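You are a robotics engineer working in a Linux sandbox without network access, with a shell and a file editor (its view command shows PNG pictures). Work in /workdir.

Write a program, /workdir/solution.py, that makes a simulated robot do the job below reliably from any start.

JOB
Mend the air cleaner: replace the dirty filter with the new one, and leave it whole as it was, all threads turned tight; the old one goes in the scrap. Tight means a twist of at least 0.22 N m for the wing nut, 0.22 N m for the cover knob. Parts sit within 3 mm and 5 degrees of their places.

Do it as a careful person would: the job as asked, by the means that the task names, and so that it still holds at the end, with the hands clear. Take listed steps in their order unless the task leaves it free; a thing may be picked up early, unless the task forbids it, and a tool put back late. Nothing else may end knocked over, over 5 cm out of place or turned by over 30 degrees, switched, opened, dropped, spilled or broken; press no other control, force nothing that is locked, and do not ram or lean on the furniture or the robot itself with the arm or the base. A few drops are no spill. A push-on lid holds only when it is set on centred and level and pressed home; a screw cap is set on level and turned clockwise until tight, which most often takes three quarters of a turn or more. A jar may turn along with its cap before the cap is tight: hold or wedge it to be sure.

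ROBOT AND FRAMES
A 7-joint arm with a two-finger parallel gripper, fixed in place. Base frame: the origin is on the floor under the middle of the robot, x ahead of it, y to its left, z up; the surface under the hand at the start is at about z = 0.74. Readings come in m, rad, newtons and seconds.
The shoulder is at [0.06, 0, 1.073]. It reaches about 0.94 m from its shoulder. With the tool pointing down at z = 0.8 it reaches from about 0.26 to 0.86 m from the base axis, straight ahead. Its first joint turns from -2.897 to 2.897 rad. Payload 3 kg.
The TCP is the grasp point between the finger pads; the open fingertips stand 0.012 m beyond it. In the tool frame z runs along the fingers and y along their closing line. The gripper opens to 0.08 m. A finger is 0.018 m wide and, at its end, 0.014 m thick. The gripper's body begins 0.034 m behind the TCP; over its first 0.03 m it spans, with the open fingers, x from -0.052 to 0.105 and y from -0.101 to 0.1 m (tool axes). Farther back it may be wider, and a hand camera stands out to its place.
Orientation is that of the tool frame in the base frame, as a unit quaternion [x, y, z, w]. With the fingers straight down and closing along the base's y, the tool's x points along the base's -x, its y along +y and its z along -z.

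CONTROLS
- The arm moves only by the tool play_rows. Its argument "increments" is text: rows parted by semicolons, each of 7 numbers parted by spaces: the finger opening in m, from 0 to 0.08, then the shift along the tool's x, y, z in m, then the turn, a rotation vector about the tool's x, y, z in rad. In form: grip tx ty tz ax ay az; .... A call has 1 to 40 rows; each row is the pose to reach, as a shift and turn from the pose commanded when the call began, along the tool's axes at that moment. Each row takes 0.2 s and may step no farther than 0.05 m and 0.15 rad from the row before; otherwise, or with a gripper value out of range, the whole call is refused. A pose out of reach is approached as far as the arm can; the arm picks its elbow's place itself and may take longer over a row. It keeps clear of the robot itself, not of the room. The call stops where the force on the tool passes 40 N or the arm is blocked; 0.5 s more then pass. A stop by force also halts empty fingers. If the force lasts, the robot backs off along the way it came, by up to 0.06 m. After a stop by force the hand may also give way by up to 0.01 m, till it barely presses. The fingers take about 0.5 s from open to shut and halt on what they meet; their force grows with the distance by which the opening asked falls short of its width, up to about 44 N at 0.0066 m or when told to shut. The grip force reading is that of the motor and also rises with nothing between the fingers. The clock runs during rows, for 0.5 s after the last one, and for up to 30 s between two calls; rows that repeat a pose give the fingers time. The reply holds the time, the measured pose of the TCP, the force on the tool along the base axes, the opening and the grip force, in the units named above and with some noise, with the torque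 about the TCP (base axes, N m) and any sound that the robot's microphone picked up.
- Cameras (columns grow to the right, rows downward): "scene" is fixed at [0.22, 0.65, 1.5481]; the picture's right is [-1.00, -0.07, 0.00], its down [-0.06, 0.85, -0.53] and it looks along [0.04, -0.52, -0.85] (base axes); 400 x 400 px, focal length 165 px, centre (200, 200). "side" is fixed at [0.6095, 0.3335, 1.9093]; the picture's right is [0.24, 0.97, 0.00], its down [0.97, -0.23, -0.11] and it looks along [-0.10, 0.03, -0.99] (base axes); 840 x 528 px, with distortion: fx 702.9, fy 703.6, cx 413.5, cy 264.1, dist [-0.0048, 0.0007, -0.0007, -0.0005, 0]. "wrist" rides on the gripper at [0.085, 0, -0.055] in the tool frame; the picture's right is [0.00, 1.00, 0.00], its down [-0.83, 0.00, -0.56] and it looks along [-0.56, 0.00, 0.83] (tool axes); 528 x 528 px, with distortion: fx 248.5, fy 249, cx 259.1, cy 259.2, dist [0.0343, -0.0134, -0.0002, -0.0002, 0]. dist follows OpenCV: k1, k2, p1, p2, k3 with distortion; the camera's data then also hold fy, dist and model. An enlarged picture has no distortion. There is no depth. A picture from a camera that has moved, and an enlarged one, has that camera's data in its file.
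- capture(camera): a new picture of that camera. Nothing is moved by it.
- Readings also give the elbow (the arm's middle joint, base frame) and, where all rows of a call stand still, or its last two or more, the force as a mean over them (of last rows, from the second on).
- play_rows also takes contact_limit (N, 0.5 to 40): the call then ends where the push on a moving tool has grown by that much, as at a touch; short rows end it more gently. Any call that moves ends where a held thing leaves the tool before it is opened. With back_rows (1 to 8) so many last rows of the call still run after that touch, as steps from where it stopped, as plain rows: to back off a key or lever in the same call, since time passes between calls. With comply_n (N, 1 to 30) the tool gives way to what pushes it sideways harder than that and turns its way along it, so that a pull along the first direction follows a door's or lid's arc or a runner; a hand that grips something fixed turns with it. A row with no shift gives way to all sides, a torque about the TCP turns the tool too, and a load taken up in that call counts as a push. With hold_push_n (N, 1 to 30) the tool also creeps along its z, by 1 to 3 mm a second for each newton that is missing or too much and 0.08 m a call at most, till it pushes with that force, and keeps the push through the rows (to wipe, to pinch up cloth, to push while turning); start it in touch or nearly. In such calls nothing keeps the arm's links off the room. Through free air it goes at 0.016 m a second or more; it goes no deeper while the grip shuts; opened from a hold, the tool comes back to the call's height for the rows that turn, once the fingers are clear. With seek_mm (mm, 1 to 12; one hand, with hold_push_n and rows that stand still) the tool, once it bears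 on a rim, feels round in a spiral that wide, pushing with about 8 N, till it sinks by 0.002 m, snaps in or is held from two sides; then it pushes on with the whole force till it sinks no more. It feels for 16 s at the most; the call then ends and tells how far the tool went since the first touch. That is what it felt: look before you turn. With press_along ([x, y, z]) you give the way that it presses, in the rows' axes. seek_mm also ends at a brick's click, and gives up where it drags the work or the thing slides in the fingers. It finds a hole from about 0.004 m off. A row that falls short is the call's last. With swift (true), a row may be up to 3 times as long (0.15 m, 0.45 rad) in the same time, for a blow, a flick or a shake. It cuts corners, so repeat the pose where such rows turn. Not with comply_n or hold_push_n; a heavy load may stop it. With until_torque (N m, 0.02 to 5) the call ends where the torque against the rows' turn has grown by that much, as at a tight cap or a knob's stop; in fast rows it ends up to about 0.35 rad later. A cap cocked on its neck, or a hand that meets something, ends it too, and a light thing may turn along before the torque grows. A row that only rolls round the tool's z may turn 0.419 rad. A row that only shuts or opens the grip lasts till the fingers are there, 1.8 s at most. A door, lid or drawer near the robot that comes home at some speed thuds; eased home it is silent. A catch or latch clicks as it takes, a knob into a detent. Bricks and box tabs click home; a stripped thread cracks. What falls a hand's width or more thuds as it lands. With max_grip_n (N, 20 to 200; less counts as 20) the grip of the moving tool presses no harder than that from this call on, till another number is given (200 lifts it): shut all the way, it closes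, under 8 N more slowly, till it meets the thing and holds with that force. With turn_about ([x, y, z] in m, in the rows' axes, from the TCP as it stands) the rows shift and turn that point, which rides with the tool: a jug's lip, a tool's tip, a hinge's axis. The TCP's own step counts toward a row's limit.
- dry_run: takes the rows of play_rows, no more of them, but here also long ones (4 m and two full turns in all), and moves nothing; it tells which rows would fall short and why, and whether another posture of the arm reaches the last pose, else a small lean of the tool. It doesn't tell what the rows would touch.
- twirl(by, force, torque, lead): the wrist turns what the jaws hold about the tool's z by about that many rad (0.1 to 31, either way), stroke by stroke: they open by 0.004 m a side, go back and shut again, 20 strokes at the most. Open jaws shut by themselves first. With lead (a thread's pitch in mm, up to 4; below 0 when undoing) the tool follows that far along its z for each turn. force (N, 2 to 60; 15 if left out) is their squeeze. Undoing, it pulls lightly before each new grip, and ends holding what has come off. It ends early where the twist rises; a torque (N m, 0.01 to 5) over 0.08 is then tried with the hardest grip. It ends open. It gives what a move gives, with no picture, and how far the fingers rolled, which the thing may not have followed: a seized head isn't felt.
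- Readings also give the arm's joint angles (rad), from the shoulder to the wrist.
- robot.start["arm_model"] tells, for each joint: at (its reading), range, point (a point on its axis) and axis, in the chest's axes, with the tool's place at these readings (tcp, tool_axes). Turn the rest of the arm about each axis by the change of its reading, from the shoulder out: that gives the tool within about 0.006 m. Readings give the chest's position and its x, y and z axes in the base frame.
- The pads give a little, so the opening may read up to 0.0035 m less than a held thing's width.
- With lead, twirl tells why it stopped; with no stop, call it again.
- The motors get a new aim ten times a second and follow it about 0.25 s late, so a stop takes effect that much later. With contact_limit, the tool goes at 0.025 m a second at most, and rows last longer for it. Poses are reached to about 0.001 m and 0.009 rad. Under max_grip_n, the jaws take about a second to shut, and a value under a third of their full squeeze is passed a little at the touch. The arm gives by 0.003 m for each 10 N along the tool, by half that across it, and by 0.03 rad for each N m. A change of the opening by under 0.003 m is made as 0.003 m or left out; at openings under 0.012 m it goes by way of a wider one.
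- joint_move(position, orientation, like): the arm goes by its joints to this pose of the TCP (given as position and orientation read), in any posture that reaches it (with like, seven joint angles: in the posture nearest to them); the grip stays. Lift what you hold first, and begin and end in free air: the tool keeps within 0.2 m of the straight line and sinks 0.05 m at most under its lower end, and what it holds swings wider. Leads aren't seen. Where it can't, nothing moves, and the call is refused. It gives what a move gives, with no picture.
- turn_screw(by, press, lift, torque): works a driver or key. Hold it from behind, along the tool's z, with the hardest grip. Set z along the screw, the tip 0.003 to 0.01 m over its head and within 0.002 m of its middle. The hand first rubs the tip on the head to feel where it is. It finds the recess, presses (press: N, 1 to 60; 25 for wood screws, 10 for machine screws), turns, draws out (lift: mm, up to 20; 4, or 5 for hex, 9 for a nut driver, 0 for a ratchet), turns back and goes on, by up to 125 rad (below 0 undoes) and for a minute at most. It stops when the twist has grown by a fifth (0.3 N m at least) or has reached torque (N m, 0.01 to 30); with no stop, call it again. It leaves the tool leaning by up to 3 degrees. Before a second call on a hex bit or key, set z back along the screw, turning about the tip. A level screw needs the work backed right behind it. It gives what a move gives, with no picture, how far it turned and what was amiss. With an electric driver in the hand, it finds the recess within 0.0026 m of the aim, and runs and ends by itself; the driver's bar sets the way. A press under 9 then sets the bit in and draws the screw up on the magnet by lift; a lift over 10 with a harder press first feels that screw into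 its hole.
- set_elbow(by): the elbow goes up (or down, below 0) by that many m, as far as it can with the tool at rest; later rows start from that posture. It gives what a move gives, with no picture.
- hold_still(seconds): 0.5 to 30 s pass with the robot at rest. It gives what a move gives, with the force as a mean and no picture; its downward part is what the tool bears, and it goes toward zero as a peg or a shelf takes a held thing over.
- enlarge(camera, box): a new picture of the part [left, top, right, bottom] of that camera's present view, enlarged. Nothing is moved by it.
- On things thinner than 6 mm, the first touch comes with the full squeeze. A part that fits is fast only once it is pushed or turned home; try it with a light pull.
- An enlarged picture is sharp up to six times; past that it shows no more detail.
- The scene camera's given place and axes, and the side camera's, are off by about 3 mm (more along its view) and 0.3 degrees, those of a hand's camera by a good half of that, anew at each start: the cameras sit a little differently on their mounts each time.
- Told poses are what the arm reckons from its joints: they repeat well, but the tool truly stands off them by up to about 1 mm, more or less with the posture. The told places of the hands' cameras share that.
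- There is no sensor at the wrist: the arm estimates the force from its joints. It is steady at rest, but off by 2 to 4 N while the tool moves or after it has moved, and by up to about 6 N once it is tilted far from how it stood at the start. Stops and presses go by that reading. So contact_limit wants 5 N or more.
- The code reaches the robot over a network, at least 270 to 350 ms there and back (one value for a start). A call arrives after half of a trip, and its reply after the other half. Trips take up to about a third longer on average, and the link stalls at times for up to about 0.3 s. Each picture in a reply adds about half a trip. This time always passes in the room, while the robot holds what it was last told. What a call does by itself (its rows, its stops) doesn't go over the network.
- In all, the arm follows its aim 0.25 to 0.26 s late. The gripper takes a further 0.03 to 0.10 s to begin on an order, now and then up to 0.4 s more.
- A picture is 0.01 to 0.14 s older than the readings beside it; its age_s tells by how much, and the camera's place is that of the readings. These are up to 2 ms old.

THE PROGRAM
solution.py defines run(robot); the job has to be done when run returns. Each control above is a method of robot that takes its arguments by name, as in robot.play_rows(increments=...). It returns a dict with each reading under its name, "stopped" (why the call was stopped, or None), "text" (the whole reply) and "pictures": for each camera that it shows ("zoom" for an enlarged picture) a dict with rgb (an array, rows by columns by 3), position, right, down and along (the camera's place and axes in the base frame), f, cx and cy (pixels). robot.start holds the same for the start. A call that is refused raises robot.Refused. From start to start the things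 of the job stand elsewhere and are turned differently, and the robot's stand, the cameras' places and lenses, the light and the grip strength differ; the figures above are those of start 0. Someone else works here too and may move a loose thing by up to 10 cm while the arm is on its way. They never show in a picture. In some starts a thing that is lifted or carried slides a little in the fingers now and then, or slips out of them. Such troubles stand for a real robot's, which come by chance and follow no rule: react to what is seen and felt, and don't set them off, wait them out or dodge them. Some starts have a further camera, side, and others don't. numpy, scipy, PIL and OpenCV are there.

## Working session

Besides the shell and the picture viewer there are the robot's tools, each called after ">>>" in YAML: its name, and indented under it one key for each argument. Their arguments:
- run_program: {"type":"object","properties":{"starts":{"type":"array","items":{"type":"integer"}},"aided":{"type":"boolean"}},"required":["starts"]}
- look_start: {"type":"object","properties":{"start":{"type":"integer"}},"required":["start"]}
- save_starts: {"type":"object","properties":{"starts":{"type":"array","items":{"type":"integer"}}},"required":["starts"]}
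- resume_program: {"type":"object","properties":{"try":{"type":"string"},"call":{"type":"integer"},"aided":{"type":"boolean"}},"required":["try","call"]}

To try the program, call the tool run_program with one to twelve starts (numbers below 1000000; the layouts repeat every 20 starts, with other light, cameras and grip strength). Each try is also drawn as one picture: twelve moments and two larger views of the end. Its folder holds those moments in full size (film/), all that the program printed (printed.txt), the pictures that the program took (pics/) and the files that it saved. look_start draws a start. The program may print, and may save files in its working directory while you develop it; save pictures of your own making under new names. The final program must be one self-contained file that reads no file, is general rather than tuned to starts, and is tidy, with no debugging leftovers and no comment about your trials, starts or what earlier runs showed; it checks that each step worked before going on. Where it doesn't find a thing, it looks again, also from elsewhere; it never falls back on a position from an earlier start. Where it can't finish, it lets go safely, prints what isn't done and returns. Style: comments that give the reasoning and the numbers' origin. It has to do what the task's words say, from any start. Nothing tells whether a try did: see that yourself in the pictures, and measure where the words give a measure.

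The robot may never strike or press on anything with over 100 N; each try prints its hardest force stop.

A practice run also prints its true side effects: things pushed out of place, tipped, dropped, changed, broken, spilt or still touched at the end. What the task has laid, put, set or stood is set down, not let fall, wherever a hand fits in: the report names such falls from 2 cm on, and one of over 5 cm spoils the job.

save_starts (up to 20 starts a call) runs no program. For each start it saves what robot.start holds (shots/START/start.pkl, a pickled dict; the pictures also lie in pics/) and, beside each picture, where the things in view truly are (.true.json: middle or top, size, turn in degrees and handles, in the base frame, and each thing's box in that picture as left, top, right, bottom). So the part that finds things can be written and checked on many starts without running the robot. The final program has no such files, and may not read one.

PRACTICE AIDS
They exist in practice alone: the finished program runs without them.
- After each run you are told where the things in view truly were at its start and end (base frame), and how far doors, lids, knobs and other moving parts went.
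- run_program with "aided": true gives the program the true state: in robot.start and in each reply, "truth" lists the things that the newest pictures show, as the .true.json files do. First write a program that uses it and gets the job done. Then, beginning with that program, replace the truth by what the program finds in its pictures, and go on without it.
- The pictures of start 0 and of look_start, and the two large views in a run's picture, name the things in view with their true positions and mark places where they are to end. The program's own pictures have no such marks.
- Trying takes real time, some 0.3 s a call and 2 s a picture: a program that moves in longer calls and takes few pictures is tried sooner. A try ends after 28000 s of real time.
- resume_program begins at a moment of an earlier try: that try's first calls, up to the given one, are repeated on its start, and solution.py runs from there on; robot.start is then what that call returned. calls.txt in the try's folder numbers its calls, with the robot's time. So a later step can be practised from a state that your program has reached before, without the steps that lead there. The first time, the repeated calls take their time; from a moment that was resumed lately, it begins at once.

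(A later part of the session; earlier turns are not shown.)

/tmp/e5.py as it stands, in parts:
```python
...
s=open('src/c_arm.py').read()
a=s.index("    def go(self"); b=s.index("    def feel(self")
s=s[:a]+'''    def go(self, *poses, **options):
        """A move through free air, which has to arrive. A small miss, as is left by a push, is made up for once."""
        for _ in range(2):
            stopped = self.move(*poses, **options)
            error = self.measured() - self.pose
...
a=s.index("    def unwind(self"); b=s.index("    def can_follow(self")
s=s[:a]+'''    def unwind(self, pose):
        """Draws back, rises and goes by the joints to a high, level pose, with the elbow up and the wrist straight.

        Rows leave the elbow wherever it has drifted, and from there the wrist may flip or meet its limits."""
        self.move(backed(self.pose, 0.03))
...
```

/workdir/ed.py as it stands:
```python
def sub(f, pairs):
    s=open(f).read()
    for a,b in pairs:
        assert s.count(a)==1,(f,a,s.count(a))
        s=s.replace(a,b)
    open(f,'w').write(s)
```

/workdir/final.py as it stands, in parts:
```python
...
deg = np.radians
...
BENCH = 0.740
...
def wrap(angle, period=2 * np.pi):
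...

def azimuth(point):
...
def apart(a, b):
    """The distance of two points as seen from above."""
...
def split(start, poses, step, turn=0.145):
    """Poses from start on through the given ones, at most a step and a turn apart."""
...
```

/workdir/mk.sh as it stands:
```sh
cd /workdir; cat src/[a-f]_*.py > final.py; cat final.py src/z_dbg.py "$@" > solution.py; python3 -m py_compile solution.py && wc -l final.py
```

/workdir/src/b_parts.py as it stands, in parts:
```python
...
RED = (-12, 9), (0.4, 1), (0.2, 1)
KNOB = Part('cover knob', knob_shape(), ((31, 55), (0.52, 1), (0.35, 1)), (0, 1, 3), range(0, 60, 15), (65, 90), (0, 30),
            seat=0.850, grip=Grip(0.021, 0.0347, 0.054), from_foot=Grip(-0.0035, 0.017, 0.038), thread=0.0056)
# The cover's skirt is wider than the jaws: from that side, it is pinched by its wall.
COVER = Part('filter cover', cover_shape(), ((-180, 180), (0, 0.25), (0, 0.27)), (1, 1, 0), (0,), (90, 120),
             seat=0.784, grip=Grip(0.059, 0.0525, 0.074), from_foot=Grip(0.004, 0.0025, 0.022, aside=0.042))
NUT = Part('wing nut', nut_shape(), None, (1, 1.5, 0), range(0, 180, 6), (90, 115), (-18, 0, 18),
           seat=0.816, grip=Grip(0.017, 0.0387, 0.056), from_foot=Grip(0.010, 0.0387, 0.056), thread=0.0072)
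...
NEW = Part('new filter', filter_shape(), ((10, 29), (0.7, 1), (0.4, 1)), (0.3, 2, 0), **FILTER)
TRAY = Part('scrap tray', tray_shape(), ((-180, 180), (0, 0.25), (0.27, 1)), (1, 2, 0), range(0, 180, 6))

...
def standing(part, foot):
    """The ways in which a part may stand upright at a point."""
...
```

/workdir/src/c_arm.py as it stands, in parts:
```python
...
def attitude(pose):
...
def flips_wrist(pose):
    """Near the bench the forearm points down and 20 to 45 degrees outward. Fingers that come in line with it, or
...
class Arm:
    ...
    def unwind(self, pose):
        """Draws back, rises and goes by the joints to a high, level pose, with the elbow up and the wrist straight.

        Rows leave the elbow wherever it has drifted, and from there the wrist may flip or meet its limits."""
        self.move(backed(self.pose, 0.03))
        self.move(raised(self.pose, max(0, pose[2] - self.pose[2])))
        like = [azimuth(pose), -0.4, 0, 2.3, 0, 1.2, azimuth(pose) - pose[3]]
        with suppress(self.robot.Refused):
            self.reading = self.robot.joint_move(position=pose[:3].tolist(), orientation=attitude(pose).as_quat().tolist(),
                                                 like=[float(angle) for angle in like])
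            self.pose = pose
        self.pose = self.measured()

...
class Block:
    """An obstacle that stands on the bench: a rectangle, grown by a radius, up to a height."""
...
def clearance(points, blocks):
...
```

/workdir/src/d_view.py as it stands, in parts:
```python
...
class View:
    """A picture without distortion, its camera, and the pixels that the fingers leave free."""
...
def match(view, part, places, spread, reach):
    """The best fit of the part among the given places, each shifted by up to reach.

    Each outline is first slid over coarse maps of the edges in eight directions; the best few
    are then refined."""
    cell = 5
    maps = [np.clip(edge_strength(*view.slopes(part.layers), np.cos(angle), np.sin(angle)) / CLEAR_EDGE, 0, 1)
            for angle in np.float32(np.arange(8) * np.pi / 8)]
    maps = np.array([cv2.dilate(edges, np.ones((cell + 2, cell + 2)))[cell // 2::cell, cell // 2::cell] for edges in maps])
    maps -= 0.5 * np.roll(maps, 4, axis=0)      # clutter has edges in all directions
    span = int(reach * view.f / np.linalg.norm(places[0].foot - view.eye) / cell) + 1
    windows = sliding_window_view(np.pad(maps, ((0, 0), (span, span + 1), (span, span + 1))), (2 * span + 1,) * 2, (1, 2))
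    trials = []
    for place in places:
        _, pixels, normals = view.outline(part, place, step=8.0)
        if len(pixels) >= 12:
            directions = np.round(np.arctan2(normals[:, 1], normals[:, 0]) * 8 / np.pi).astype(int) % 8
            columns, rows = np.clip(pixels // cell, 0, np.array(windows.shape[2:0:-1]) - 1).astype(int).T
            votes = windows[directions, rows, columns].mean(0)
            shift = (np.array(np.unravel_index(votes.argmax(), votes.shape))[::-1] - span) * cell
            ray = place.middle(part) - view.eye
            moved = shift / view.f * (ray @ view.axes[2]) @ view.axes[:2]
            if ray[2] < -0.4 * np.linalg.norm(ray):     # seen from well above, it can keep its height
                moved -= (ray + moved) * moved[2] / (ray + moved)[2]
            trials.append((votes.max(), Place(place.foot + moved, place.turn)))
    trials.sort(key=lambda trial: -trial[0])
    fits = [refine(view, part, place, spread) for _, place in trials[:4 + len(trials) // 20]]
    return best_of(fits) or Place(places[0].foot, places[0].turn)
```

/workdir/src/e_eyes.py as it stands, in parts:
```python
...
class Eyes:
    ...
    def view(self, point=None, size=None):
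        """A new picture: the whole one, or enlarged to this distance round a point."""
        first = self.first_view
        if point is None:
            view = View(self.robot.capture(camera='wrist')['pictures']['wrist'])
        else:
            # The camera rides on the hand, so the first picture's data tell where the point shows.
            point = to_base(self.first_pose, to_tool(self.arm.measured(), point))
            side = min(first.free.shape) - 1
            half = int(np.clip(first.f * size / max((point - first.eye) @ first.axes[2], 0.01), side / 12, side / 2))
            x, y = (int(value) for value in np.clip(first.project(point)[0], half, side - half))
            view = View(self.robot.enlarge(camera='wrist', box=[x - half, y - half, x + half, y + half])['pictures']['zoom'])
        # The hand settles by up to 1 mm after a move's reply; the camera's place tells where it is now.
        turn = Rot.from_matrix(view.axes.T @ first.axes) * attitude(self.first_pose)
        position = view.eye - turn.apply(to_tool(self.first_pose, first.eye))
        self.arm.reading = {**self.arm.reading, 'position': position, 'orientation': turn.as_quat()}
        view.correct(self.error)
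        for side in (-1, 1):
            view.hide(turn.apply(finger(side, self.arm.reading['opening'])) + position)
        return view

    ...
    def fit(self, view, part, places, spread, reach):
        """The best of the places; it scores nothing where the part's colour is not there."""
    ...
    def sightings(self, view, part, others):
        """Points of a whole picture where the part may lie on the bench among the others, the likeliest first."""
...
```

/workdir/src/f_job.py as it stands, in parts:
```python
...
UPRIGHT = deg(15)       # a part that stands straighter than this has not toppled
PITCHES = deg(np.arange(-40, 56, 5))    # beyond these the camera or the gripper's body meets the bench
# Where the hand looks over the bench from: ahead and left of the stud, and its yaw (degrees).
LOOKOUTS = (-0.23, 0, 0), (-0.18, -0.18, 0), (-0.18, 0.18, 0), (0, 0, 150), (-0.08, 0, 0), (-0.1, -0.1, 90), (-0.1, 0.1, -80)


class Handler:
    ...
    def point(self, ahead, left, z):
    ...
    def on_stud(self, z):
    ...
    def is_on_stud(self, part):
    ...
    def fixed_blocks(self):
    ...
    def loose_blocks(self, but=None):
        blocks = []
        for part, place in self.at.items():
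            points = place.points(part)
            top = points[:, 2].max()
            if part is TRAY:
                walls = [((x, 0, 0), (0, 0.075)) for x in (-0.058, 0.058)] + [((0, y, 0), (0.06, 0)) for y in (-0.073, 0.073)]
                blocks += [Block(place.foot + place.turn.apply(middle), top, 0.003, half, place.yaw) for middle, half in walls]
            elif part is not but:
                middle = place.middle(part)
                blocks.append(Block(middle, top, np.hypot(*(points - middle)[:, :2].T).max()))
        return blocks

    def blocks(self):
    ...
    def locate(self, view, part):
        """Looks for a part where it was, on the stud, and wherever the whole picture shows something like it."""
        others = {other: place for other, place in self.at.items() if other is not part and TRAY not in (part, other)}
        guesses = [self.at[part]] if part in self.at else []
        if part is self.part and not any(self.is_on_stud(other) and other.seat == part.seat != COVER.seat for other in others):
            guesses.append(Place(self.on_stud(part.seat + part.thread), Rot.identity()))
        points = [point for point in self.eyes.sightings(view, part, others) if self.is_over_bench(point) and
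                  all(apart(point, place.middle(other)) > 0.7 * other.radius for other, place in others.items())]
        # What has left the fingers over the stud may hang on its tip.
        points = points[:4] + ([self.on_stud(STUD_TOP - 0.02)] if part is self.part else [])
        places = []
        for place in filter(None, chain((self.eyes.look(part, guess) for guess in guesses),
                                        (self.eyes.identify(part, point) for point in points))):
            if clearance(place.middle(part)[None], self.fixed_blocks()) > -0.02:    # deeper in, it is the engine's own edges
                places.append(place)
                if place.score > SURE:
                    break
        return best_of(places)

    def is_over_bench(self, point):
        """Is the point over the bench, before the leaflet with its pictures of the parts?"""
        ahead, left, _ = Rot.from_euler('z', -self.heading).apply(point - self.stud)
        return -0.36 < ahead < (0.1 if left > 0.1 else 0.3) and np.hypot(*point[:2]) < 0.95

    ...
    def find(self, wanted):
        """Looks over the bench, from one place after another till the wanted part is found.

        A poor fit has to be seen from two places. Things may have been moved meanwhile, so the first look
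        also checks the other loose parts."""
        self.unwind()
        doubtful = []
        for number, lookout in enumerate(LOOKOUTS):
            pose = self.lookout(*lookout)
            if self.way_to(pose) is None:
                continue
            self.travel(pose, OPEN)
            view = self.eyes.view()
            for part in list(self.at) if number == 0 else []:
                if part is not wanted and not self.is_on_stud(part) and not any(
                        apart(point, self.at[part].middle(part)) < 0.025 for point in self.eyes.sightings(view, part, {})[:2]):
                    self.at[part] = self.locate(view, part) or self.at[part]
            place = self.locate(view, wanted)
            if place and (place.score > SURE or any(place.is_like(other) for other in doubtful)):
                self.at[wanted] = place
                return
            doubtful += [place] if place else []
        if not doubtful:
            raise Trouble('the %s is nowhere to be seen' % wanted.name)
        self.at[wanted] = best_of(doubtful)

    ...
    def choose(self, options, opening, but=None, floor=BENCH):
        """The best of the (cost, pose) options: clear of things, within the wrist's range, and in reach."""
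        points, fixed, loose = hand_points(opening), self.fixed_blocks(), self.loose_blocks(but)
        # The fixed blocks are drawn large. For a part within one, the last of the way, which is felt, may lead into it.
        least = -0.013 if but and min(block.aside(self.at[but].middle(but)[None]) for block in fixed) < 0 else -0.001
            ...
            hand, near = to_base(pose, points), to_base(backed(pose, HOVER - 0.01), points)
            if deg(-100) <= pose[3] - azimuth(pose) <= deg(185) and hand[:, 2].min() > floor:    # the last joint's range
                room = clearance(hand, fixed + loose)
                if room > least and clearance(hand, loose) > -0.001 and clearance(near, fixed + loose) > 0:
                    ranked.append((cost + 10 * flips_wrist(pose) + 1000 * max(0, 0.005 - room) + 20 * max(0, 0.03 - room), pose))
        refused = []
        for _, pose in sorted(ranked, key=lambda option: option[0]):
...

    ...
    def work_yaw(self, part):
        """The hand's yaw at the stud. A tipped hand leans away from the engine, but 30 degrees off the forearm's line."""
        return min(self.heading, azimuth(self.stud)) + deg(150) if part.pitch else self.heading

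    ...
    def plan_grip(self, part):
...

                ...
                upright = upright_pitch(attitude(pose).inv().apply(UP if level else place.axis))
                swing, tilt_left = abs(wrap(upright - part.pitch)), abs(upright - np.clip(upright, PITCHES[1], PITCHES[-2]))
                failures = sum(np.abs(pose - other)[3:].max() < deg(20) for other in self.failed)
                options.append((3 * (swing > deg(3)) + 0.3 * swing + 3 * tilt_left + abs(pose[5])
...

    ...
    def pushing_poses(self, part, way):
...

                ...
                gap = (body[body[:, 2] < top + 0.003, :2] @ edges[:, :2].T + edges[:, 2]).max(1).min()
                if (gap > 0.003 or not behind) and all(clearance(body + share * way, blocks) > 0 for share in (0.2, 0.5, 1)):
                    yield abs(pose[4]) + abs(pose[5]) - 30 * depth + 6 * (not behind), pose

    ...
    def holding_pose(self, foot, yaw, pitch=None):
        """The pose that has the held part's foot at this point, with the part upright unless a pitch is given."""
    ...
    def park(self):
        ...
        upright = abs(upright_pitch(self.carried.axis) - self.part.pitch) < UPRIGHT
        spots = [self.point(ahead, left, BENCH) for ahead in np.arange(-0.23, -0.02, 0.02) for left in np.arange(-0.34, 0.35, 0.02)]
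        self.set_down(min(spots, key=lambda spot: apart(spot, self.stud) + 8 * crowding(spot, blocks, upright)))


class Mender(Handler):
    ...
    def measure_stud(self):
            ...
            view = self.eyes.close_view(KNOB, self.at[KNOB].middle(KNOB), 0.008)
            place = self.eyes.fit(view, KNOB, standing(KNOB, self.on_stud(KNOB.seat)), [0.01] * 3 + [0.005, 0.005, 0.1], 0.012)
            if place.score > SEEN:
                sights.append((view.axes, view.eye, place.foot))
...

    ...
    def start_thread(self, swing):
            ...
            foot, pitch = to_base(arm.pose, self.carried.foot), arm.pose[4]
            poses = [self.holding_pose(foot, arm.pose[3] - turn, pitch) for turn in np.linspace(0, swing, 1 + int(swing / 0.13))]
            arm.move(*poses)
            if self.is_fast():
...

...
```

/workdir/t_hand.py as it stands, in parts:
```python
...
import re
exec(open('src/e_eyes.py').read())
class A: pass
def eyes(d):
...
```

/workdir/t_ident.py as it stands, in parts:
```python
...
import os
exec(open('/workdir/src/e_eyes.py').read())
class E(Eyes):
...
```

```bash
cd /workdir; cat > /tmp/e.py <<'EOF'
import sys; sys.path.insert(0,'/workdir')
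from ed import sub
sub('src/b_parts.py', [('''(0, 1, 3), range(0, 60, 15), (65, 90), (0, 30),
            seat=0.850, grip''', '''(0, 1, 3),
            spins=range(0, 60, 15), tilts=(65, 90), rolls=(0, 30),
            seat=0.850, grip'''),
('''(1, 1, 0), (0,), (90, 120),''', '''(1, 1, 0), tilts=(90, 120),'''),
('''(1, 1.5, 0), range(0, 180, 6), (90, 115), (-18, 0, 18),''', '''(1, 1.5, 0), spins=range(0, 180, 6), tilts=(90, 115), rolls=(-18, 0, 18),'''),
('''(1, 2, 0), range(0, 180, 6))''', '''(1, 2, 0), spins=range(0, 180, 6))''')])
sub('src/c_arm.py', [('''            self.reading = self.robot.joint_move(position=pose[:3].tolist(), orientation=attitude(pose).as_quat().tolist(),
                                                 like=[float(angle) for angle in like])
''', '''            self.reading = self.robot.joint_move(position=pose[:3].tolist(), like=[float(angle) for angle in like],
                                                 orientation=attitude(pose).as_quat().tolist())
''')])
sub('src/d_view.py', [('''    maps = np.array([cv2.dilate(edges, np.ones((cell + 2, cell + 2)))[cell // 2::cell, cell // 2::cell] for edges in maps])
''', '''    maps = np.array([cv2.dilate(edges, np.ones((cell + 2, cell + 2))) for edges in maps])
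    maps = maps[:, cell // 2::cell, cell // 2::cell]
'''),
('''    windows = sliding_window_view(np.pad(maps, ((0, 0), (span, span + 1), (span, span + 1))), (2 * span + 1,) * 2, (1, 2))
''', '''    maps = np.pad(maps, ((0, 0), (span, span + 1), (span, span + 1)))
    windows = sliding_window_view(maps, (2 * span + 1,) * 2, (1, 2))
'''),
('''    cell = 5
''', '''    cell = 5    # pixels
''')])
sub('src/e_eyes.py', [('''            view = View(self.robot.enlarge(camera='wrist', box=[x - half, y - half, x + half, y + half])['pictures']['zoom'])
''', '''            box = [x - half, y - half, x + half, y + half]
            view = View(self.robot.enlarge(camera='wrist', box=box)['pictures']['zoom'])
''')])
sub('src/f_job.py', [('''LOOKOUTS = (-0.23, 0, 0), (-0.18, -0.18, 0), (-0.18, 0.18, 0), (0, 0, 150), (-0.08, 0, 0), (-0.1, -0.1, 90), (-0.1, 0.1, -80)
''', '''LOOKOUTS = ((-0.23, 0, 0), (-0.18, -0.18, 0), (-0.18, 0.18, 0), (0, 0, 150),
            (-0.08, 0, 0), (-0.1, -0.1, 90), (-0.1, 0.1, -80))
'''),
('''                walls = [((x, 0, 0), (0, 0.075)) for x in (-0.058, 0.058)] + [((0, y, 0), (0.06, 0)) for y in (-0.073, 0.073)]
                blocks += [Block(place.foot + place.turn.apply(middle), top, 0.003, half, place.yaw) for middle, half in walls]
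''', '''                for side, (wall, half) in product((-1, 1), (((0.058, 0, 0), (0, 0.075)), ((0, 0.073, 0), (0.06, 0)))):
                    blocks.append(Block(place.foot + side * place.turn.apply(wall), top, 0.003, half, place.yaw))
'''),
('''        if part is self.part and not any(self.is_on_stud(other) and other.seat == part.seat != COVER.seat for other in others):
            guesses''', '''        if part is self.part:
            guesses'''),
('''            if clearance(place.middle(part)[None], self.fixed_blocks()) > -0.02:    # deeper in, it is the engine's own edges
''', '''            # A fit that lies deep within the engine has caught the engine's own edges.
            if clearance(place.middle(part)[None], self.fixed_blocks()) > -0.02:
'''),
('''                if part is not wanted and not self.is_on_stud(part) and not any(
                        apart(point, self.at[part].middle(part)) < 0.025 for point in self.eyes.sightings(view, part, {})[:2]):
                    self.at[part] = self.locate(view, part) or self.at[part]
''', '''                if part is not wanted and not self.is_on_stud(part) and not self.seems_in_place(view, part):
                    self.at[part] = self.locate(view, part) or self.at[part]
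'''),
('''    def is_over_bench(self, point):''', '''    def seems_in_place(self, view, part):
        middle = self.at[part].middle(part)
        return any(apart(point, middle) < 0.025 for point in self.eyes.sightings(view, part, {})[:2])

    def is_over_bench(self, point):'''),
('''            if deg(-100) <= pose[3] - azimuth(pose) <= deg(185) and hand[:, 2].min() > floor:    # the last joint's range
''', '''            if WRIST_RANGE[0] <= pose[3] - azimuth(pose) <= WRIST_RANGE[1] and hand[:, 2].min() > floor:
'''),
('''                    ranked.append((cost + 10 * flips_wrist(pose) + 1000 * max(0, 0.005 - room) + 20 * max(0, 0.03 - room), pose))
''', '''                    # Some 0.03 m of room is welcome; under 0.005 m, room outweighs all else.
                    cramped = 20 * max(0, 0.03 - room) + 1000 * max(0, 0.005 - room)
                    ranked.append((cost + cramped + 10 * flips_wrist(pose), pose))
'''),
('''PITCHES = deg(np.arange(-40, 56, 5))    # beyond these the camera or the gripper's body meets the bench
''', '''PITCHES = deg(np.arange(-40, 56, 5))    # beyond these the camera or the gripper's body meets the bench
WRIST_RANGE = deg([-100, 185])          # the yaws, from the arm's direction, that the last joint allows with ease
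'''),
('''"""The hand's yaw at the stud. A tipped hand leans away from the engine, but 30 degrees off the forearm's line."""''',
 '''"""The hand's yaw at the stud. A tipped hand leans away from the engine, 30 degrees off the forearm's line."""'''),
('''                swing, tilt_left = abs(wrap(upright - part.pitch)), abs(upright - np.clip(upright, PITCHES[1], PITCHES[-2]))
''', '''                swing = abs(wrap(upright - part.pitch))
                tilt_left = abs(upright - np.clip(upright, PITCHES[1], PITCHES[-2]))
'''),
('''                if (gap > 0.003 or not behind) and all(clearance(body + share * way, blocks) > 0 for share in (0.2, 0.5, 1)):
''', '''                fits = gap > 0.003 or not behind
                if fits and all(clearance(body + share * way, blocks) > 0 for share in (0.2, 0.5, 1)):
'''),
('''        spots = [self.point(ahead, left, BENCH) for ahead in np.arange(-0.23, -0.02, 0.02) for left in np.arange(-0.34, 0.35, 0.02)]
''', '''        spots = [self.point(ahead, left, BENCH)
                 for ahead, left in product(np.arange(-0.23, -0.02, 0.02), np.arange(-0.34, 0.35, 0.02))]
'''),
('''            place = self.eyes.fit(view, KNOB, standing(KNOB, self.on_stud(KNOB.seat)), [0.01] * 3 + [0.005, 0.005, 0.1], 0.012)
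''', '''            places = standing(KNOB, self.on_stud(KNOB.seat))
            place = self.eyes.fit(view, KNOB, places, [0.01] * 3 + [0.005, 0.005, 0.1], 0.012)
'''),
('''            poses = [self.holding_pose(foot, arm.pose[3] - turn, pitch) for turn in np.linspace(0, swing, 1 + int(swing / 0.13))]
''', '''            yaws = arm.pose[3] - np.linspace(0, swing, 1 + int(swing / 0.13))
            poses = [self.holding_pose(foot, yaw, pitch) for yaw in yaws]
''')])
EOF
grep -n "other.seat == part.seat" src/f_job.py
```

```text
71:        if part is self.part and not any(self.is_on_stud(other) and other.seat == part.seat != COVER.seat for other in others):
```

```bash
cd /workdir; python3 /tmp/e.py; for f in src/[a-f]_*.py; do awk -v f=$f 'length>120{print f":"NR": "$0}' $f; done
cat > t_quiet.py <<'EOF'

_run = run
def run(robot):
    import builtins
    L = []; log = open('log.txt', 'w')
    def pr(*a, **k):
        builtins.print(*a, file=log, flush=True, **k)
        if a and isinstance(a[0], str) and a[0].startswith(('cover knob:', 'filter cover:', 'wing nut:', 'new filter:', 'dirty filter:', 'scrap tray:', 'The air', 'Stopped')): L.append(a[0][:70])
    globals()['print'] = pr
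    try: _run(robot)
    finally: builtins.print(' / '.join(L))
EOF
sh mk.sh t_quiet.py; timeout 300 python3 t_cover.py c 12 | tail -4; python3 t_hand.py 73 | head -2
```

```text
1575 final.py
Counter({2: 9, 1: 3}) flips 0 room 0
36 (np.float64(0.86), array([ -0.1,   0.1, -14.3]), array([36.6,  0.2])) 0.3s
37 (np.float64(0.86), array([ -0.1,   0. , -14.3]), array([36.7,  0.2])) 0.3s
```

>>> run_program:
  starts: [100,101,102,103,104,105,106,107,108,109,110,111]

```text
start 100: the program ran to its end; ended at 940 s after 431 calls; force stops 0; side effects: none; picture: runs/044_start100/film.png
truly, at the start (base frame, m): filter middle [0.489, 0.136, 0.756], turned -50.0 degrees; filter cover middle [0.575, 0.2, 0.817], turned -90.0 degrees; cover knob middle [0.575, 0.2, 0.862], turned -90.0 degrees; scrap top [0.575, -0.025, 0.744], turned -90.0 degrees; scrap tray middle [0.575, -0.025, 0.755], turned -90.0 degrees
truly, at the end (base frame, m): filter middle [0.575, 0.201, 0.8], turned -31.0 degrees; filter cover middle [0.574, 0.2, 0.817], turned -90.0 degrees; cover knob middle [0.575, 0.2, 0.862], turned -88.0 degrees; dirty filter middle [0.579, -0.024, 0.76], turned -90.0 degrees; scrap top [0.575, -0.025, 0.744], turned -90.0 degrees; scrap tray middle [0.575, -0.025, 0.755], turned -90.0 degrees
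new filter: it is not where it was / The air cleaner is mended.

start 101: the program ran to its end; ended at 992 s after 440 calls; force stops 0; side effects: none; picture: runs/044_start101/film.png
truly, at the start (base frame, m): filter middle [0.301, 0.604, 0.756], turned -130.0 degrees; filter cover middle [0.513, 0.583, 0.817], turned -45.0 degrees; cover knob middle [0.513, 0.583, 0.862], turned -45.0 degrees; scrap top [0.672, 0.424, 0.744], turned -45.0 degrees
truly, at the end (base frame, m): filter middle [0.512, 0.584, 0.8], turned -115.0 degrees; filter cover middle [0.513, 0.583, 0.817], turned -39.0 degrees; cover knob middle [0.513, 0.583, 0.862], turned -56.0 degrees; dirty filter middle [0.673, 0.426, 0.76], turned 155.0 degrees; scrap top [0.672, 0.424, 0.744], turned -45.0 degrees; scrap tray middle [0.672, 0.424, 0.755], turned -45.0 degrees
dirty filter: it slipped in the fingers / The air cleaner is mended.

start 102: the program ran to its end; ended at 908 s after 399 calls; force stops 1, the hardest at 40 N; side effects: none; picture: runs/044_start102/film.png
truly, at the start (base frame, m): filter middle [0.583, 0.253, 0.756], turned -9.0 degrees; filter cover middle [0.575, 0.1, 0.817], turned -90.0 degrees; cover knob middle [0.575, 0.1, 0.862], turned -90.0 degrees; scrap top [0.575, -0.125, 0.744], turned -90.0 degrees; scrap tray middle [0.575, -0.125, 0.755], turned -90.0 degrees
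truly, at the end (base frame, m): filter middle [0.575, 0.1, 0.8], turned 6.0 degrees; filter cover middle [0.575, 0.1, 0.817], turned -90.0 degrees; cover knob middle [0.575, 0.1, 0.862], turned -89.0 degrees; dirty filter middle [0.579, -0.125, 0.76], turned -105.0 degrees; scrap top [0.575, -0.125, 0.744], turned -90.0 degrees; scrap tray middle [0.575, -0.125, 0.755], turned -90.0 degrees
The air cleaner is mended.

start 103: the program ran to its end; ended at 931 s after 402 calls; force stops 0; side effects: none; picture: runs/044_start103/film.png
truly, at the start (base frame, m): filter middle [0.121, 0.639, 0.756], turned 172.0 degrees; filter cover middle [0.371, 0.583, 0.817], turned -45.0 degrees; cover knob middle [0.371, 0.583, 0.862], turned -45.0 degrees; scrap top [0.53, 0.424, 0.744], turned -45.0 degrees
truly, at the end (base frame, m): filter middle [0.371, 0.582, 0.8], turned -157.0 degrees; filter cover middle [0.371, 0.583, 0.817], turned -45.0 degrees; cover knob middle [0.371, 0.583, 0.862], turned -72.0 degrees; dirty filter middle [0.533, 0.424, 0.76], turned -45.0 degrees; scrap top [0.53, 0.424, 0.744], turned -45.0 degrees; scrap tray middle [0.53, 0.424, 0.755], turned -45.0 degrees
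The air cleaner is mended.

start 104: the program ran to its end; ended at 973 s after 431 calls; force stops 0; side effects: none; picture: runs/044_start104/film.png
truly, at the start (base frame, m): filter middle [0.178, 0.528, 0.756], turned 149.0 degrees; filter cover middle [0.371, 0.513, 0.817], turned -45.0 degrees; cover knob middle [0.371, 0.513, 0.862], turned -45.0 degrees; scrap top [0.53, 0.354, 0.744], turned -45.0 degrees; scrap tray middle [0.53, 0.354, 0.755], turned -45.0 degrees
truly, at the end (base frame, m): filter middle [0.372, 0.513, 0.8], turned 120.0 degrees; filter cover middle [0.372, 0.513, 0.817], turned -45.0 degrees; cover knob middle [0.371, 0.513, 0.862], turned -42.0 degrees; dirty filter middle [0.533, 0.354, 0.76], turned -60.0 degrees; scrap top [0.53, 0.354, 0.744], turned -45.0 degrees; scrap tray middle [0.53, 0.354, 0.755], turned -45.0 degrees
new filter: it is not where it was / The air cleaner is mended.

start 105: the program ran to its end; ended at 955 s after 428 calls; force stops 0; side effects: none; picture: runs/044_start105/film.png
truly, at the start (base frame, m): filter middle [0.207, 0.537, 0.756], turned -63.0 degrees; filter cover middle [0.407, 0.548, 0.817], turned -45.0 degrees; cover knob middle [0.407, 0.548, 0.862], turned -45.0 degrees; scrap top [0.566, 0.389, 0.744], turned -45.0 degrees; scrap tray middle [0.566, 0.389, 0.755], turned -45.0 degrees
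truly, at the end (base frame, m): filter middle [0.407, 0.549, 0.8], turned -79.0 degrees; filter cover middle [0.407, 0.548, 0.817], turned -45.0 degrees; cover knob middle [0.407, 0.548, 0.862], turned -29.0 degrees; dirty filter middle [0.568, 0.392, 0.76], turned -60.0 degrees; scrap top [0.566, 0.389, 0.744], turned -45.0 degrees; scrap tray middle [0.566, 0.389, 0.755], turned -45.0 degrees
cover knob: it is not where it was / The air cleaner is mended.

start 106: the program ran to its end; ended at 942 s after 400 calls; force stops 0; side effects: none; picture: runs/044_start106/film.png
truly, at the start (base frame, m): filter middle [0.282, 0.734, 0.756], turned 54.0 degrees; filter cover middle [0.407, 0.619, 0.817], turned -45.0 degrees; cover knob middle [0.407, 0.619, 0.862], turned -45.0 degrees; scrap top [0.566, 0.46, 0.744], turned -45.0 degrees
truly, at the end (base frame, m): filter middle [0.407, 0.619, 0.8], turned 84.0 degrees; filter cover middle [0.407, 0.619, 0.817], turned -45.0 degrees; cover knob middle [0.407, 0.619, 0.862], turned -76.0 degrees; dirty filter middle [0.567, 0.461, 0.76], turned -60.0 degrees; scrap top [0.566, 0.46, 0.744], turned -45.0 degrees; scrap tray middle [0.566, 0.46, 0.755], turned -45.0 degrees
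The air cleaner is mended.

start 107: the program ran to its end; ended at 912 s after 403 calls; force stops 0; side effects: none; picture: runs/044_start107/film.png
truly, at the start (base frame, m): filter middle [0.327, 0.609, 0.756], turned -81.0 degrees; filter cover middle [0.407, 0.477, 0.817], turned -45.0 degrees; cover knob middle [0.407, 0.477, 0.862], turned -45.0 degrees; scrap top [0.566, 0.318, 0.744], turned -45.0 degrees; scrap tray middle [0.566, 0.318, 0.755], turned -45.0 degrees
truly, at the end (base frame, m): filter middle [0.406, 0.478, 0.8], turned -81.0 degrees; filter cover middle [0.406, 0.477, 0.817], turned -45.0 degrees; cover knob middle [0.407, 0.477, 0.862], turned -50.0 degrees; dirty filter middle [0.568, 0.321, 0.76], turned -60.0 degrees; scrap top [0.566, 0.318, 0.744], turned -45.0 degrees; scrap tray middle [0.566, 0.318, 0.755], turned -45.0 degrees
The air cleaner is mended.

start 108: the program ran to its end; ended at 934 s after 409 calls; force stops 0; side effects: none; picture: runs/044_start108/film.png
truly, at the start (base frame, m): filter middle [0.103, 0.669, 0.756], turned 79.0 degrees; filter cover middle [0.371, 0.583, 0.817], turned -45.0 degrees; cover knob middle [0.371, 0.583, 0.862], turned -45.0 degrees; scrap top [0.53, 0.424, 0.744], turned -45.0 degrees; scrap tray middle [0.53, 0.424, 0.755], turned -45.0 degrees
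truly, at the end (base frame, m): filter middle [0.371, 0.584, 0.8], turned 80.0 degrees; filter cover middle [0.371, 0.583, 0.817], turned -44.0 degrees; cover knob middle [0.371, 0.583, 0.862], turned -56.0 degrees; dirty filter middle [0.533, 0.425, 0.76], turned -45.0 degrees; scrap top [0.53, 0.424, 0.744], turned -45.0 degrees; scrap tray middle [0.53, 0.424, 0.755], turned -45.0 degrees
The air cleaner is mended.

start 109: the program ran to its end; ended at 907 s after 402 calls; force stops 0; side effects: none; picture: runs/044_start109/film.png
truly, at the start (base frame, m): filter middle [0.277, 0.47, 0.756], turned 106.0 degrees; filter cover middle [0.442, 0.513, 0.817], turned -45.0 degrees; cover knob middle [0.442, 0.513, 0.862], turned -45.0 degrees; scrap top [0.601, 0.354, 0.744], turned -45.0 degrees; scrap tray middle [0.601, 0.354, 0.755], turned -45.0 degrees
truly, at the end (base frame, m): filter middle [0.441, 0.513, 0.8], turned 106.0 degrees; filter cover middle [0.441, 0.513, 0.817], turned -45.0 degrees; cover knob middle [0.442, 0.513, 0.862], turned -55.0 degrees; dirty filter middle [0.603, 0.355, 0.76], turned -60.0 degrees; scrap top [0.601, 0.354, 0.744], turned -45.0 degrees; scrap tray middle [0.601, 0.354, 0.755], turned -45.0 degrees
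The air cleaner is mended.

start 110: the program ran to its end; ended at 947 s after 409 calls; force stops 0; side effects: none; picture: runs/044_start110/film.png
truly, at the start (base frame, m): filter middle [0.352, 0.403, 0.756], turned -178.0 degrees; filter cover middle [0.371, 0.513, 0.817], turned -45.0 degrees; cover knob middle [0.371, 0.513, 0.862], turned -45.0 degrees; scrap top [0.53, 0.354, 0.744], turned -45.0 degrees
truly, at the end (base frame, m): filter middle [0.371, 0.514, 0.8], turned -178.0 degrees; filter cover middle [0.371, 0.512, 0.817], turned -45.0 degrees; cover knob middle [0.371, 0.513, 0.862], turned -31.0 degrees; dirty filter middle [0.532, 0.356, 0.76], turned -60.0 degrees; scrap top [0.53, 0.354, 0.744], turned -45.0 degrees; scrap tray middle [0.53, 0.354, 0.755], turned -45.0 degrees
The air cleaner is mended.

start 111: the program ran to its end; ended at 990 s after 432 calls; force stops 0; side effects: none; picture: runs/044_start111/film.png
truly, at the start (base frame, m): filter middle [0.362, 0.611, 0.756], turned -50.0 degrees; filter cover middle [0.442, 0.654, 0.817], turned -45.0 degrees; cover knob middle [0.442, 0.654, 0.862], turned -45.0 degrees; scrap top [0.601, 0.495, 0.744], turned -45.0 degrees
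truly, at the end (base frame, m): filter middle [0.443, 0.655, 0.8], turned -34.0 degrees; filter cover middle [0.442, 0.654, 0.817], turned -45.0 degrees; cover knob middle [0.442, 0.654, 0.862], turned -90.0 degrees; dirty filter middle [0.601, 0.497, 0.76], turned -60.0 degrees; scrap top [0.601, 0.495, 0.744], turned -45.0 degrees; scrap tray middle [0.601, 0.495, 0.755], turned -45.0 degrees
cover knob: it is not where it was / The air cleaner is mended.
```

```bash
cd /workdir; cp -r src old/src_044; grep -v '^DRY\|^NOREACH' runs/044_start102/log.txt | grep -B9 -A8 'passed its limit' | cut -c1-250; grep -c seek_mm runs/04[234]_*/printed.txt runs/044_*/log.txt | grep -v ':0'
```

```text
FIT 11 cover knob 4 score 0.78 [0.5749 0.0988 0.8468] tilt 0.1 
     37.8 [0.5741 0.099  0.916 ] [-70.2   0.    0. ]  -> [0.5739, 0.0994, 0.9162] F [0.3, -1.6, -0.5] Tz 0.01 g 0.0801 0.0 q [-24   7  39  76]  
FIT 12 cover knob 4 score 0.77 [0.5737 0.0991 0.8465] tilt 0.1 
CAL [0.5745 0.0997 0.8496] [ 1.1  0.9 -3.  -2.9 -0.5 -0.6]
STEP take_off cover knob 37.8
     40.7 [0.5745 0.0997 0.916 ] [-70.2   0.    0. ]  -> [0.5742, 0.0993, 0.9157] F [0.3, -0.1, 1.7] Tz -0.02 g 0.054 0.0 q [-24   7  39  76]  
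FIT 13 cover knob 4 score 0.81 [0.5742 0.0998 0.8497] tilt 1.1 
     42.4 [0.5745 0.0997 0.906 ] [-70.2   0.    0. ]  -> [0.5744, 0.0993, 0.9058] F [-0.2, -1.2, 1.1] Tz -0.11 g 0.054 0.1 q [-23   8  37  76]  
     45.0 [0.5745 0.0997 0.871 ] [-70.2  -0.    0. ] {'contact_limit': 5} -> [0.5743, 0.0995, 0.8705] F [0.8, -0.7, 0.7] Tz -0.03 g 0.054 0.1 q [-22  10  33  74]  
     46.1 [0.5745 0.0997 0.871 ] [-70.2  -0.    0. ] {'max_grip_n': 200} -> [0.5748, 0.0998, 0.8707] F [0.2, -0.6, 0.2] Tz 0.09 g 0.0347 36.3 q [-22  10  33  74] stopped in row 1: the force on the tool passed its limit at 40 N (the readings are from 
     49.6 [0.5748 0.0998 0.8707] [170.   -0.4  -0. ]  -> [0.5745, 0.1, 0.8711] F [0.2, -0.1, -0.3] Tz 0.01 g 0.0347 33.8 q [  15   -8   32 -154]  
     51.0 [0.5748 0.0998 0.8757] [170.   -0.4  -0. ] {'contact_limit': 5} -> [0.5745, 0.1, 0.8711] F [0.6, -0.6, -0.5] Tz -0.05 g 0.0347 34.5 q [  15   -8   32 -153] stopped in row 2: the force on the tool changed by as much as was asked; the command
     52.0 [0.5748 0.0998 0.8707] [170.   -0.4  -0. ]  -> [0.5745, 0.1, 0.8711] F [0.7, -0.6, -0.5] Tz -0.02 g 0.0347 35.0 q [  15   -8   32 -153]  
     55.7 [0.5748 0.0998 0.8707] [-70.2  -0.4  -0. ]  -> [0.5751, 0.0998, 0.8711] F [0.4, -1.0, -0.9] Tz -0.22 g 0.0456 0.0 q [-17   8  33  76]  
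     56.7 [0.5745 0.0997 0.8717] [-70.2   0.    0. ]  -> [0.5749, 0.1001, 0.8722] F [0.7, -1.0, -1.3] Tz -0.1 g 0.0456 0.1 q [-17   8  33  75]  
     58.0 [0.5746 0.0999 0.8719] [-70.   -0.   -0.1] {'max_grip_n': 200} -> [0.5746, 0.1001, 0.8719] F [2.7, -0.4, -1.0] Tz -0.06 g 0.0347 35.7 q [-17   8  33  75]  
     61.4 [0.5746 0.0999 0.8719] [170.   -0.   -0.1]  -> [0.5745, 0.1003, 0.8725] F [1.7, 0.1, -1.8] Tz -0.05 g 0.0347 36.2 q [  16   -8   33 -153]  
     62.7 [0.5746 0.0999 0.8769] [170.   -0.   -0.1] {'contact_limit': 5} -> [0.5745, 0.1003, 0.8725] F [1.6, -0.4, -1.8] Tz -0.06 g 0.0347 36.5 q [  16   -8   33 -153] stopped in row 2: the force on the tool changed by as much as was asked; the comm
runs/042_start60/printed.txt:1
runs/042_start64/printed.txt:1
runs/042_start65/printed.txt:1
runs/042_start66/printed.txt:1
runs/042_start68/printed.txt:1
runs/042_start69/printed.txt:1
runs/042_start70/printed.txt:1
runs/042_start71/printed.txt:1
runs/042_start72/printed.txt:1
runs/043_start73/printed.txt:1
runs/043_start74/printed.txt:1
runs/043_start76/printed.txt:2
runs/043_start77/printed.txt:1
runs/043_start78/printed.txt:2
runs/043_start81/printed.txt:1
runs/043_start82/printed.txt:1
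runs/043_start83/printed.txt:1
runs/043_start87/printed.txt:1
runs/044_start100/log.txt:2
runs/044_start101/log.txt:1
runs/044_start104/log.txt:2
runs/044_start105/log.txt:1
runs/044_start107/log.txt:1
runs/044_start108/log.txt:1
runs/044_start109/log.txt:1
runs/044_start110/log.txt:2
runs/044_start111/log.txt:1
```

```bash
cd /workdir; cat > /tmp/sk.py <<'EOF'
import glob,re,numpy as np
for f in sorted(glob.glob('runs/04[3-9]_start*/printed.txt')+glob.glob('runs/0[4-9]*_start*/log.txt')):
    L=open(f).read().split('\n'); step=''
    for i,l in enumerate(L):
        if l.startswith('STEP put_on'): step=l[12:26]
        if 'seek_mm' in l:
            g=lambda s: np.array(re.search(r'-> \[(.*?)\]',s).group(1).split(','),float)
            t=lambda s: float(s.split()[0])
            nxt=[x for x in L[i+1:i+8] if 'contact_limit' in x][0]
            print(f.split('/')[1][9:],step,np.round((g(l)-g(L[i-1]))*1000,1),'z0 %.4f'%g(L[i-1])[2],'t %.1f'%(t(l)-t(L[i-1])),'end z %.4f'%g(nxt)[2])
EOF
python3 /tmp/sk.py
```

```text
73 cover knob 784 [-1.   0.  -3.7] z0 0.8794 t 4.7 end z 0.8757
74 cover knob 824 [-0.5 -1.2 -4.1] z0 0.8799 t 5.0 end z 0.8758
76 wing nut 489.6 [-0.5 -0.7 -2.6] z0 0.8427 t 6.6 end z 0.8401
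76 cover knob 766 [-1.2 -0.2 -4. ] z0 0.8803 t 5.2 end z 0.8762
77 cover knob 765 [-2.8  0.1 -5. ] z0 0.8810 t 5.6 end z 0.8760
78 wing nut 548.3 [-0.7 -1.2 -3.8] z0 0.8438 t 4.6 end z 0.8399
78 cover knob 820 [-0.1 -1.6 -4.3] z0 0.8803 t 6.0 end z 0.8760
81 cover knob 812 [-1.  -0.1 -3.8] z0 0.8804 t 4.2 end z 0.8766
82 cover knob 748 [-1.6  0.7 -4.1] z0 0.8801 t 5.9 end z 0.8760
83 cover knob 786 [-1.1 -0.9 -3.4] z0 0.8800 t 9.9 end z 0.8764
87 cover knob 750 [-1.1  0.  -3.9] z0 0.8792 t 4.9 end z 0.8753
100 new filter 461 [ -0.7  -0.1 -13. ] z0 0.8374 t 11.0 end z 0.8243
100 cover knob 772 [-1.7 -0.1 -4.5] z0 0.8802 t 5.2 end z 0.8757
101 cover knob 813 [-1.4 -1.  -4.7] z0 0.8808 t 4.9 end z 0.8760
104 wing nut 523.2 [-0.6 -0.7 -3.3] z0 0.8439 t 6.2 end z 0.8406
104 cover knob 796 [-1.  -1.3 -4.1] z0 0.8810 t 5.9 end z 0.8769
105 cover knob 780 [-1.1 -1.4 -4.8] z0 0.8809 t 5.6 end z 0.8761
107 cover knob 736 [-1.8 -1.9 -4.9] z0 0.8811 t 6.9 end z 0.8762
108 cover knob 759 [-0.9 -0.6 -4.2] z0 0.8804 t 5.1 end z 0.8762
109 cover knob 737 [-0.5 -0.9 -4.2] z0 0.8808 t 8.0 end z 0.8767
110 wing nut 491.7 [-1.5 -0.4 -3.9] z0 0.8443 t 5.5 end z 0.8404
110 cover knob 767 [-1.  -1.5 -4.5] z0 0.8808 t 6.1 end z 0.8763
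111 cover knob 811 [-1.  -1.  -4.4] z0 0.8802 t 6.5 end z 0.8758
```

```bash
cd /workdir; grep -v '^DRY\|^NOREACH' runs/044_start100/log.txt | awk '$1>=488 && $1<=530 || /^(FIT|INHAND|SEEK|STEP)/ && f; {if ($1+0>=488 && $1+0<=530) f=1; else if ($1+0>530) f=0}' | cut -c1-260 | head -40
```

```text
    490.6 [0.5735 0.2021 0.9062] [150.5  35.    0. ]  -> [0.5737, 0.2016, 0.9067] F [-1.5, 0.1, -0.5] Tz -0.1 g 0.0548 32.1 q [  3 -69  30 -67]  
FIT 44 new filter 7 score 0.47 [0.5775 0.1996 0.8743] tilt 1.3 
FIT 44 new filter 7 score 0.83 [0.5772 0.1997 0.8654] tilt 0.6 
INHAND [-20.7   0.4  36.1] [34.8 -0.6]
    492.3 [0.573  0.2027 0.9054] [150.5  35.    0. ]  -> [0.5735, 0.2028, 0.9054] F [-1.5, 0.3, -0.1] Tz -0.08 g 0.0548 31.6 q [  3 -69  30 -67]  
    496.9 [0.573  0.2027 0.8214] [150.5  35.    0. ] {'contact_limit': 5} -> [0.5734, 0.2028, 0.8377] F [-1.5, 0.1, 0.9] Tz 0.14 g 0.0548 31.9 q [  1 -80  28 -54] stopped in row 19: the force on the tool changed by as much as was asked; the commanded pose now 
    498.1 [0.573  0.2027 0.8214] [150.5  35.    0. ] {'contact_limit': 5} -> [0.5733, 0.2028, 0.8374] F [-3.5, -0.5, 2.6] Tz -0.09 g 0.0548 32.1 q [  1 -80  28 -54] stopped in row 2: the force on the tool changed by as much as was asked; the commanded pose now
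    509.1 [0.5731 0.2027 0.8374] [150.5  35.   -0. ] {'hold_push_n': 8, 'seek_mm': 4} -> [0.5726, 0.2027, 0.8244] F [-1.2, -1.8, -0.1] Tz -0.02 g 0.0545 32.0 q [  0 -83  28 -51] stopped in row 3: it sank and bears again, or is held from two sides; the commande
SEEK uch: [-0.0004, 0.0, -0.0005] | chest position: [-0.0001, 0.0002, 1.0732] | chest axes: [[1.0, 0.0, 0.0], [0.0, 1.0, 0.0001], [0.0, -0.0001, 1.0]] | stopped in row 3: it sank and bears again, or is held from two sides; the commanded pose is now the measure
FIT 45 new filter 7 score 0.79 [0.5761 0.2011 0.7843] tilt 0.2 
INHAND [-20.3   0.   34.8] [35.5 -0.2]
    511.1 [0.5726 0.2027 0.8201] [150.5  35.    0. ] {'contact_limit': 5} -> [0.5727, 0.2027, 0.8243] F [-1.3, -0.8, -0.2] Tz -0.04 g 0.0545 32.2 q [  0 -83  28 -51] stopped in row 2: the force on the tool changed by as much as was asked; the commanded pose no
    512.3 [0.5726 0.2027 0.8243] [150.9  35.4  -0.2]  -> [0.5727, 0.2027, 0.8243] F [-0.8, 0.0, -0.7] Tz -0.04 g 0.0735 0.1 q [  0 -83  28 -51]  
    513.4 [0.5499 0.2155 0.861 ] [150.9  35.4  -0.2]  -> [0.5496, 0.2159, 0.8602] F [-0.8, 0.2, -0.2] Tz 0.0 g 0.0735 0.1 q [  3 -77  30 -55]  
FIT 46 new filter 1 score 0.92 [0.5761 0.2021 0.7848] tilt 1.6 
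STEP put_on wing nut 513.4
STEP find wing nut 513.4
    515.0 [0.5346 0.2242 0.8851] [150.9  35.4  -0.1]  -> [0.5348, 0.2239, 0.8853] F [-1.4, 0.5, -0.3] Tz -0.11 g 0.0735 0.0 q [  4 -72  32 -58]  
    516.8 [0.5346 0.2242 1.08  ] [150.9  35.4  -0.1]  -> [0.5354, 0.2237, 1.0807] F [-0.7, -0.8, -1.2] Tz 0.06 g 0.0735 0.0 q [  6 -43  46 -91]  
    523.5 [0.3456 0.198  1.02  ] [0.5 0.  0. ]  -> [0.3449, 0.198, 1.0191] F [-0.2, 0.7, 0.5] Tz 0.07 g 0.0795 0.0 q [19 13 56 24]  
FIT 48 scrap tray 30 score 0.75 [ 0.5805 -0.0254  0.734 ] tilt 2.0 
FIT 49 wing nut 30 score 0.71 [0.3429 0.4402 0.7382] tilt 0.5 
```

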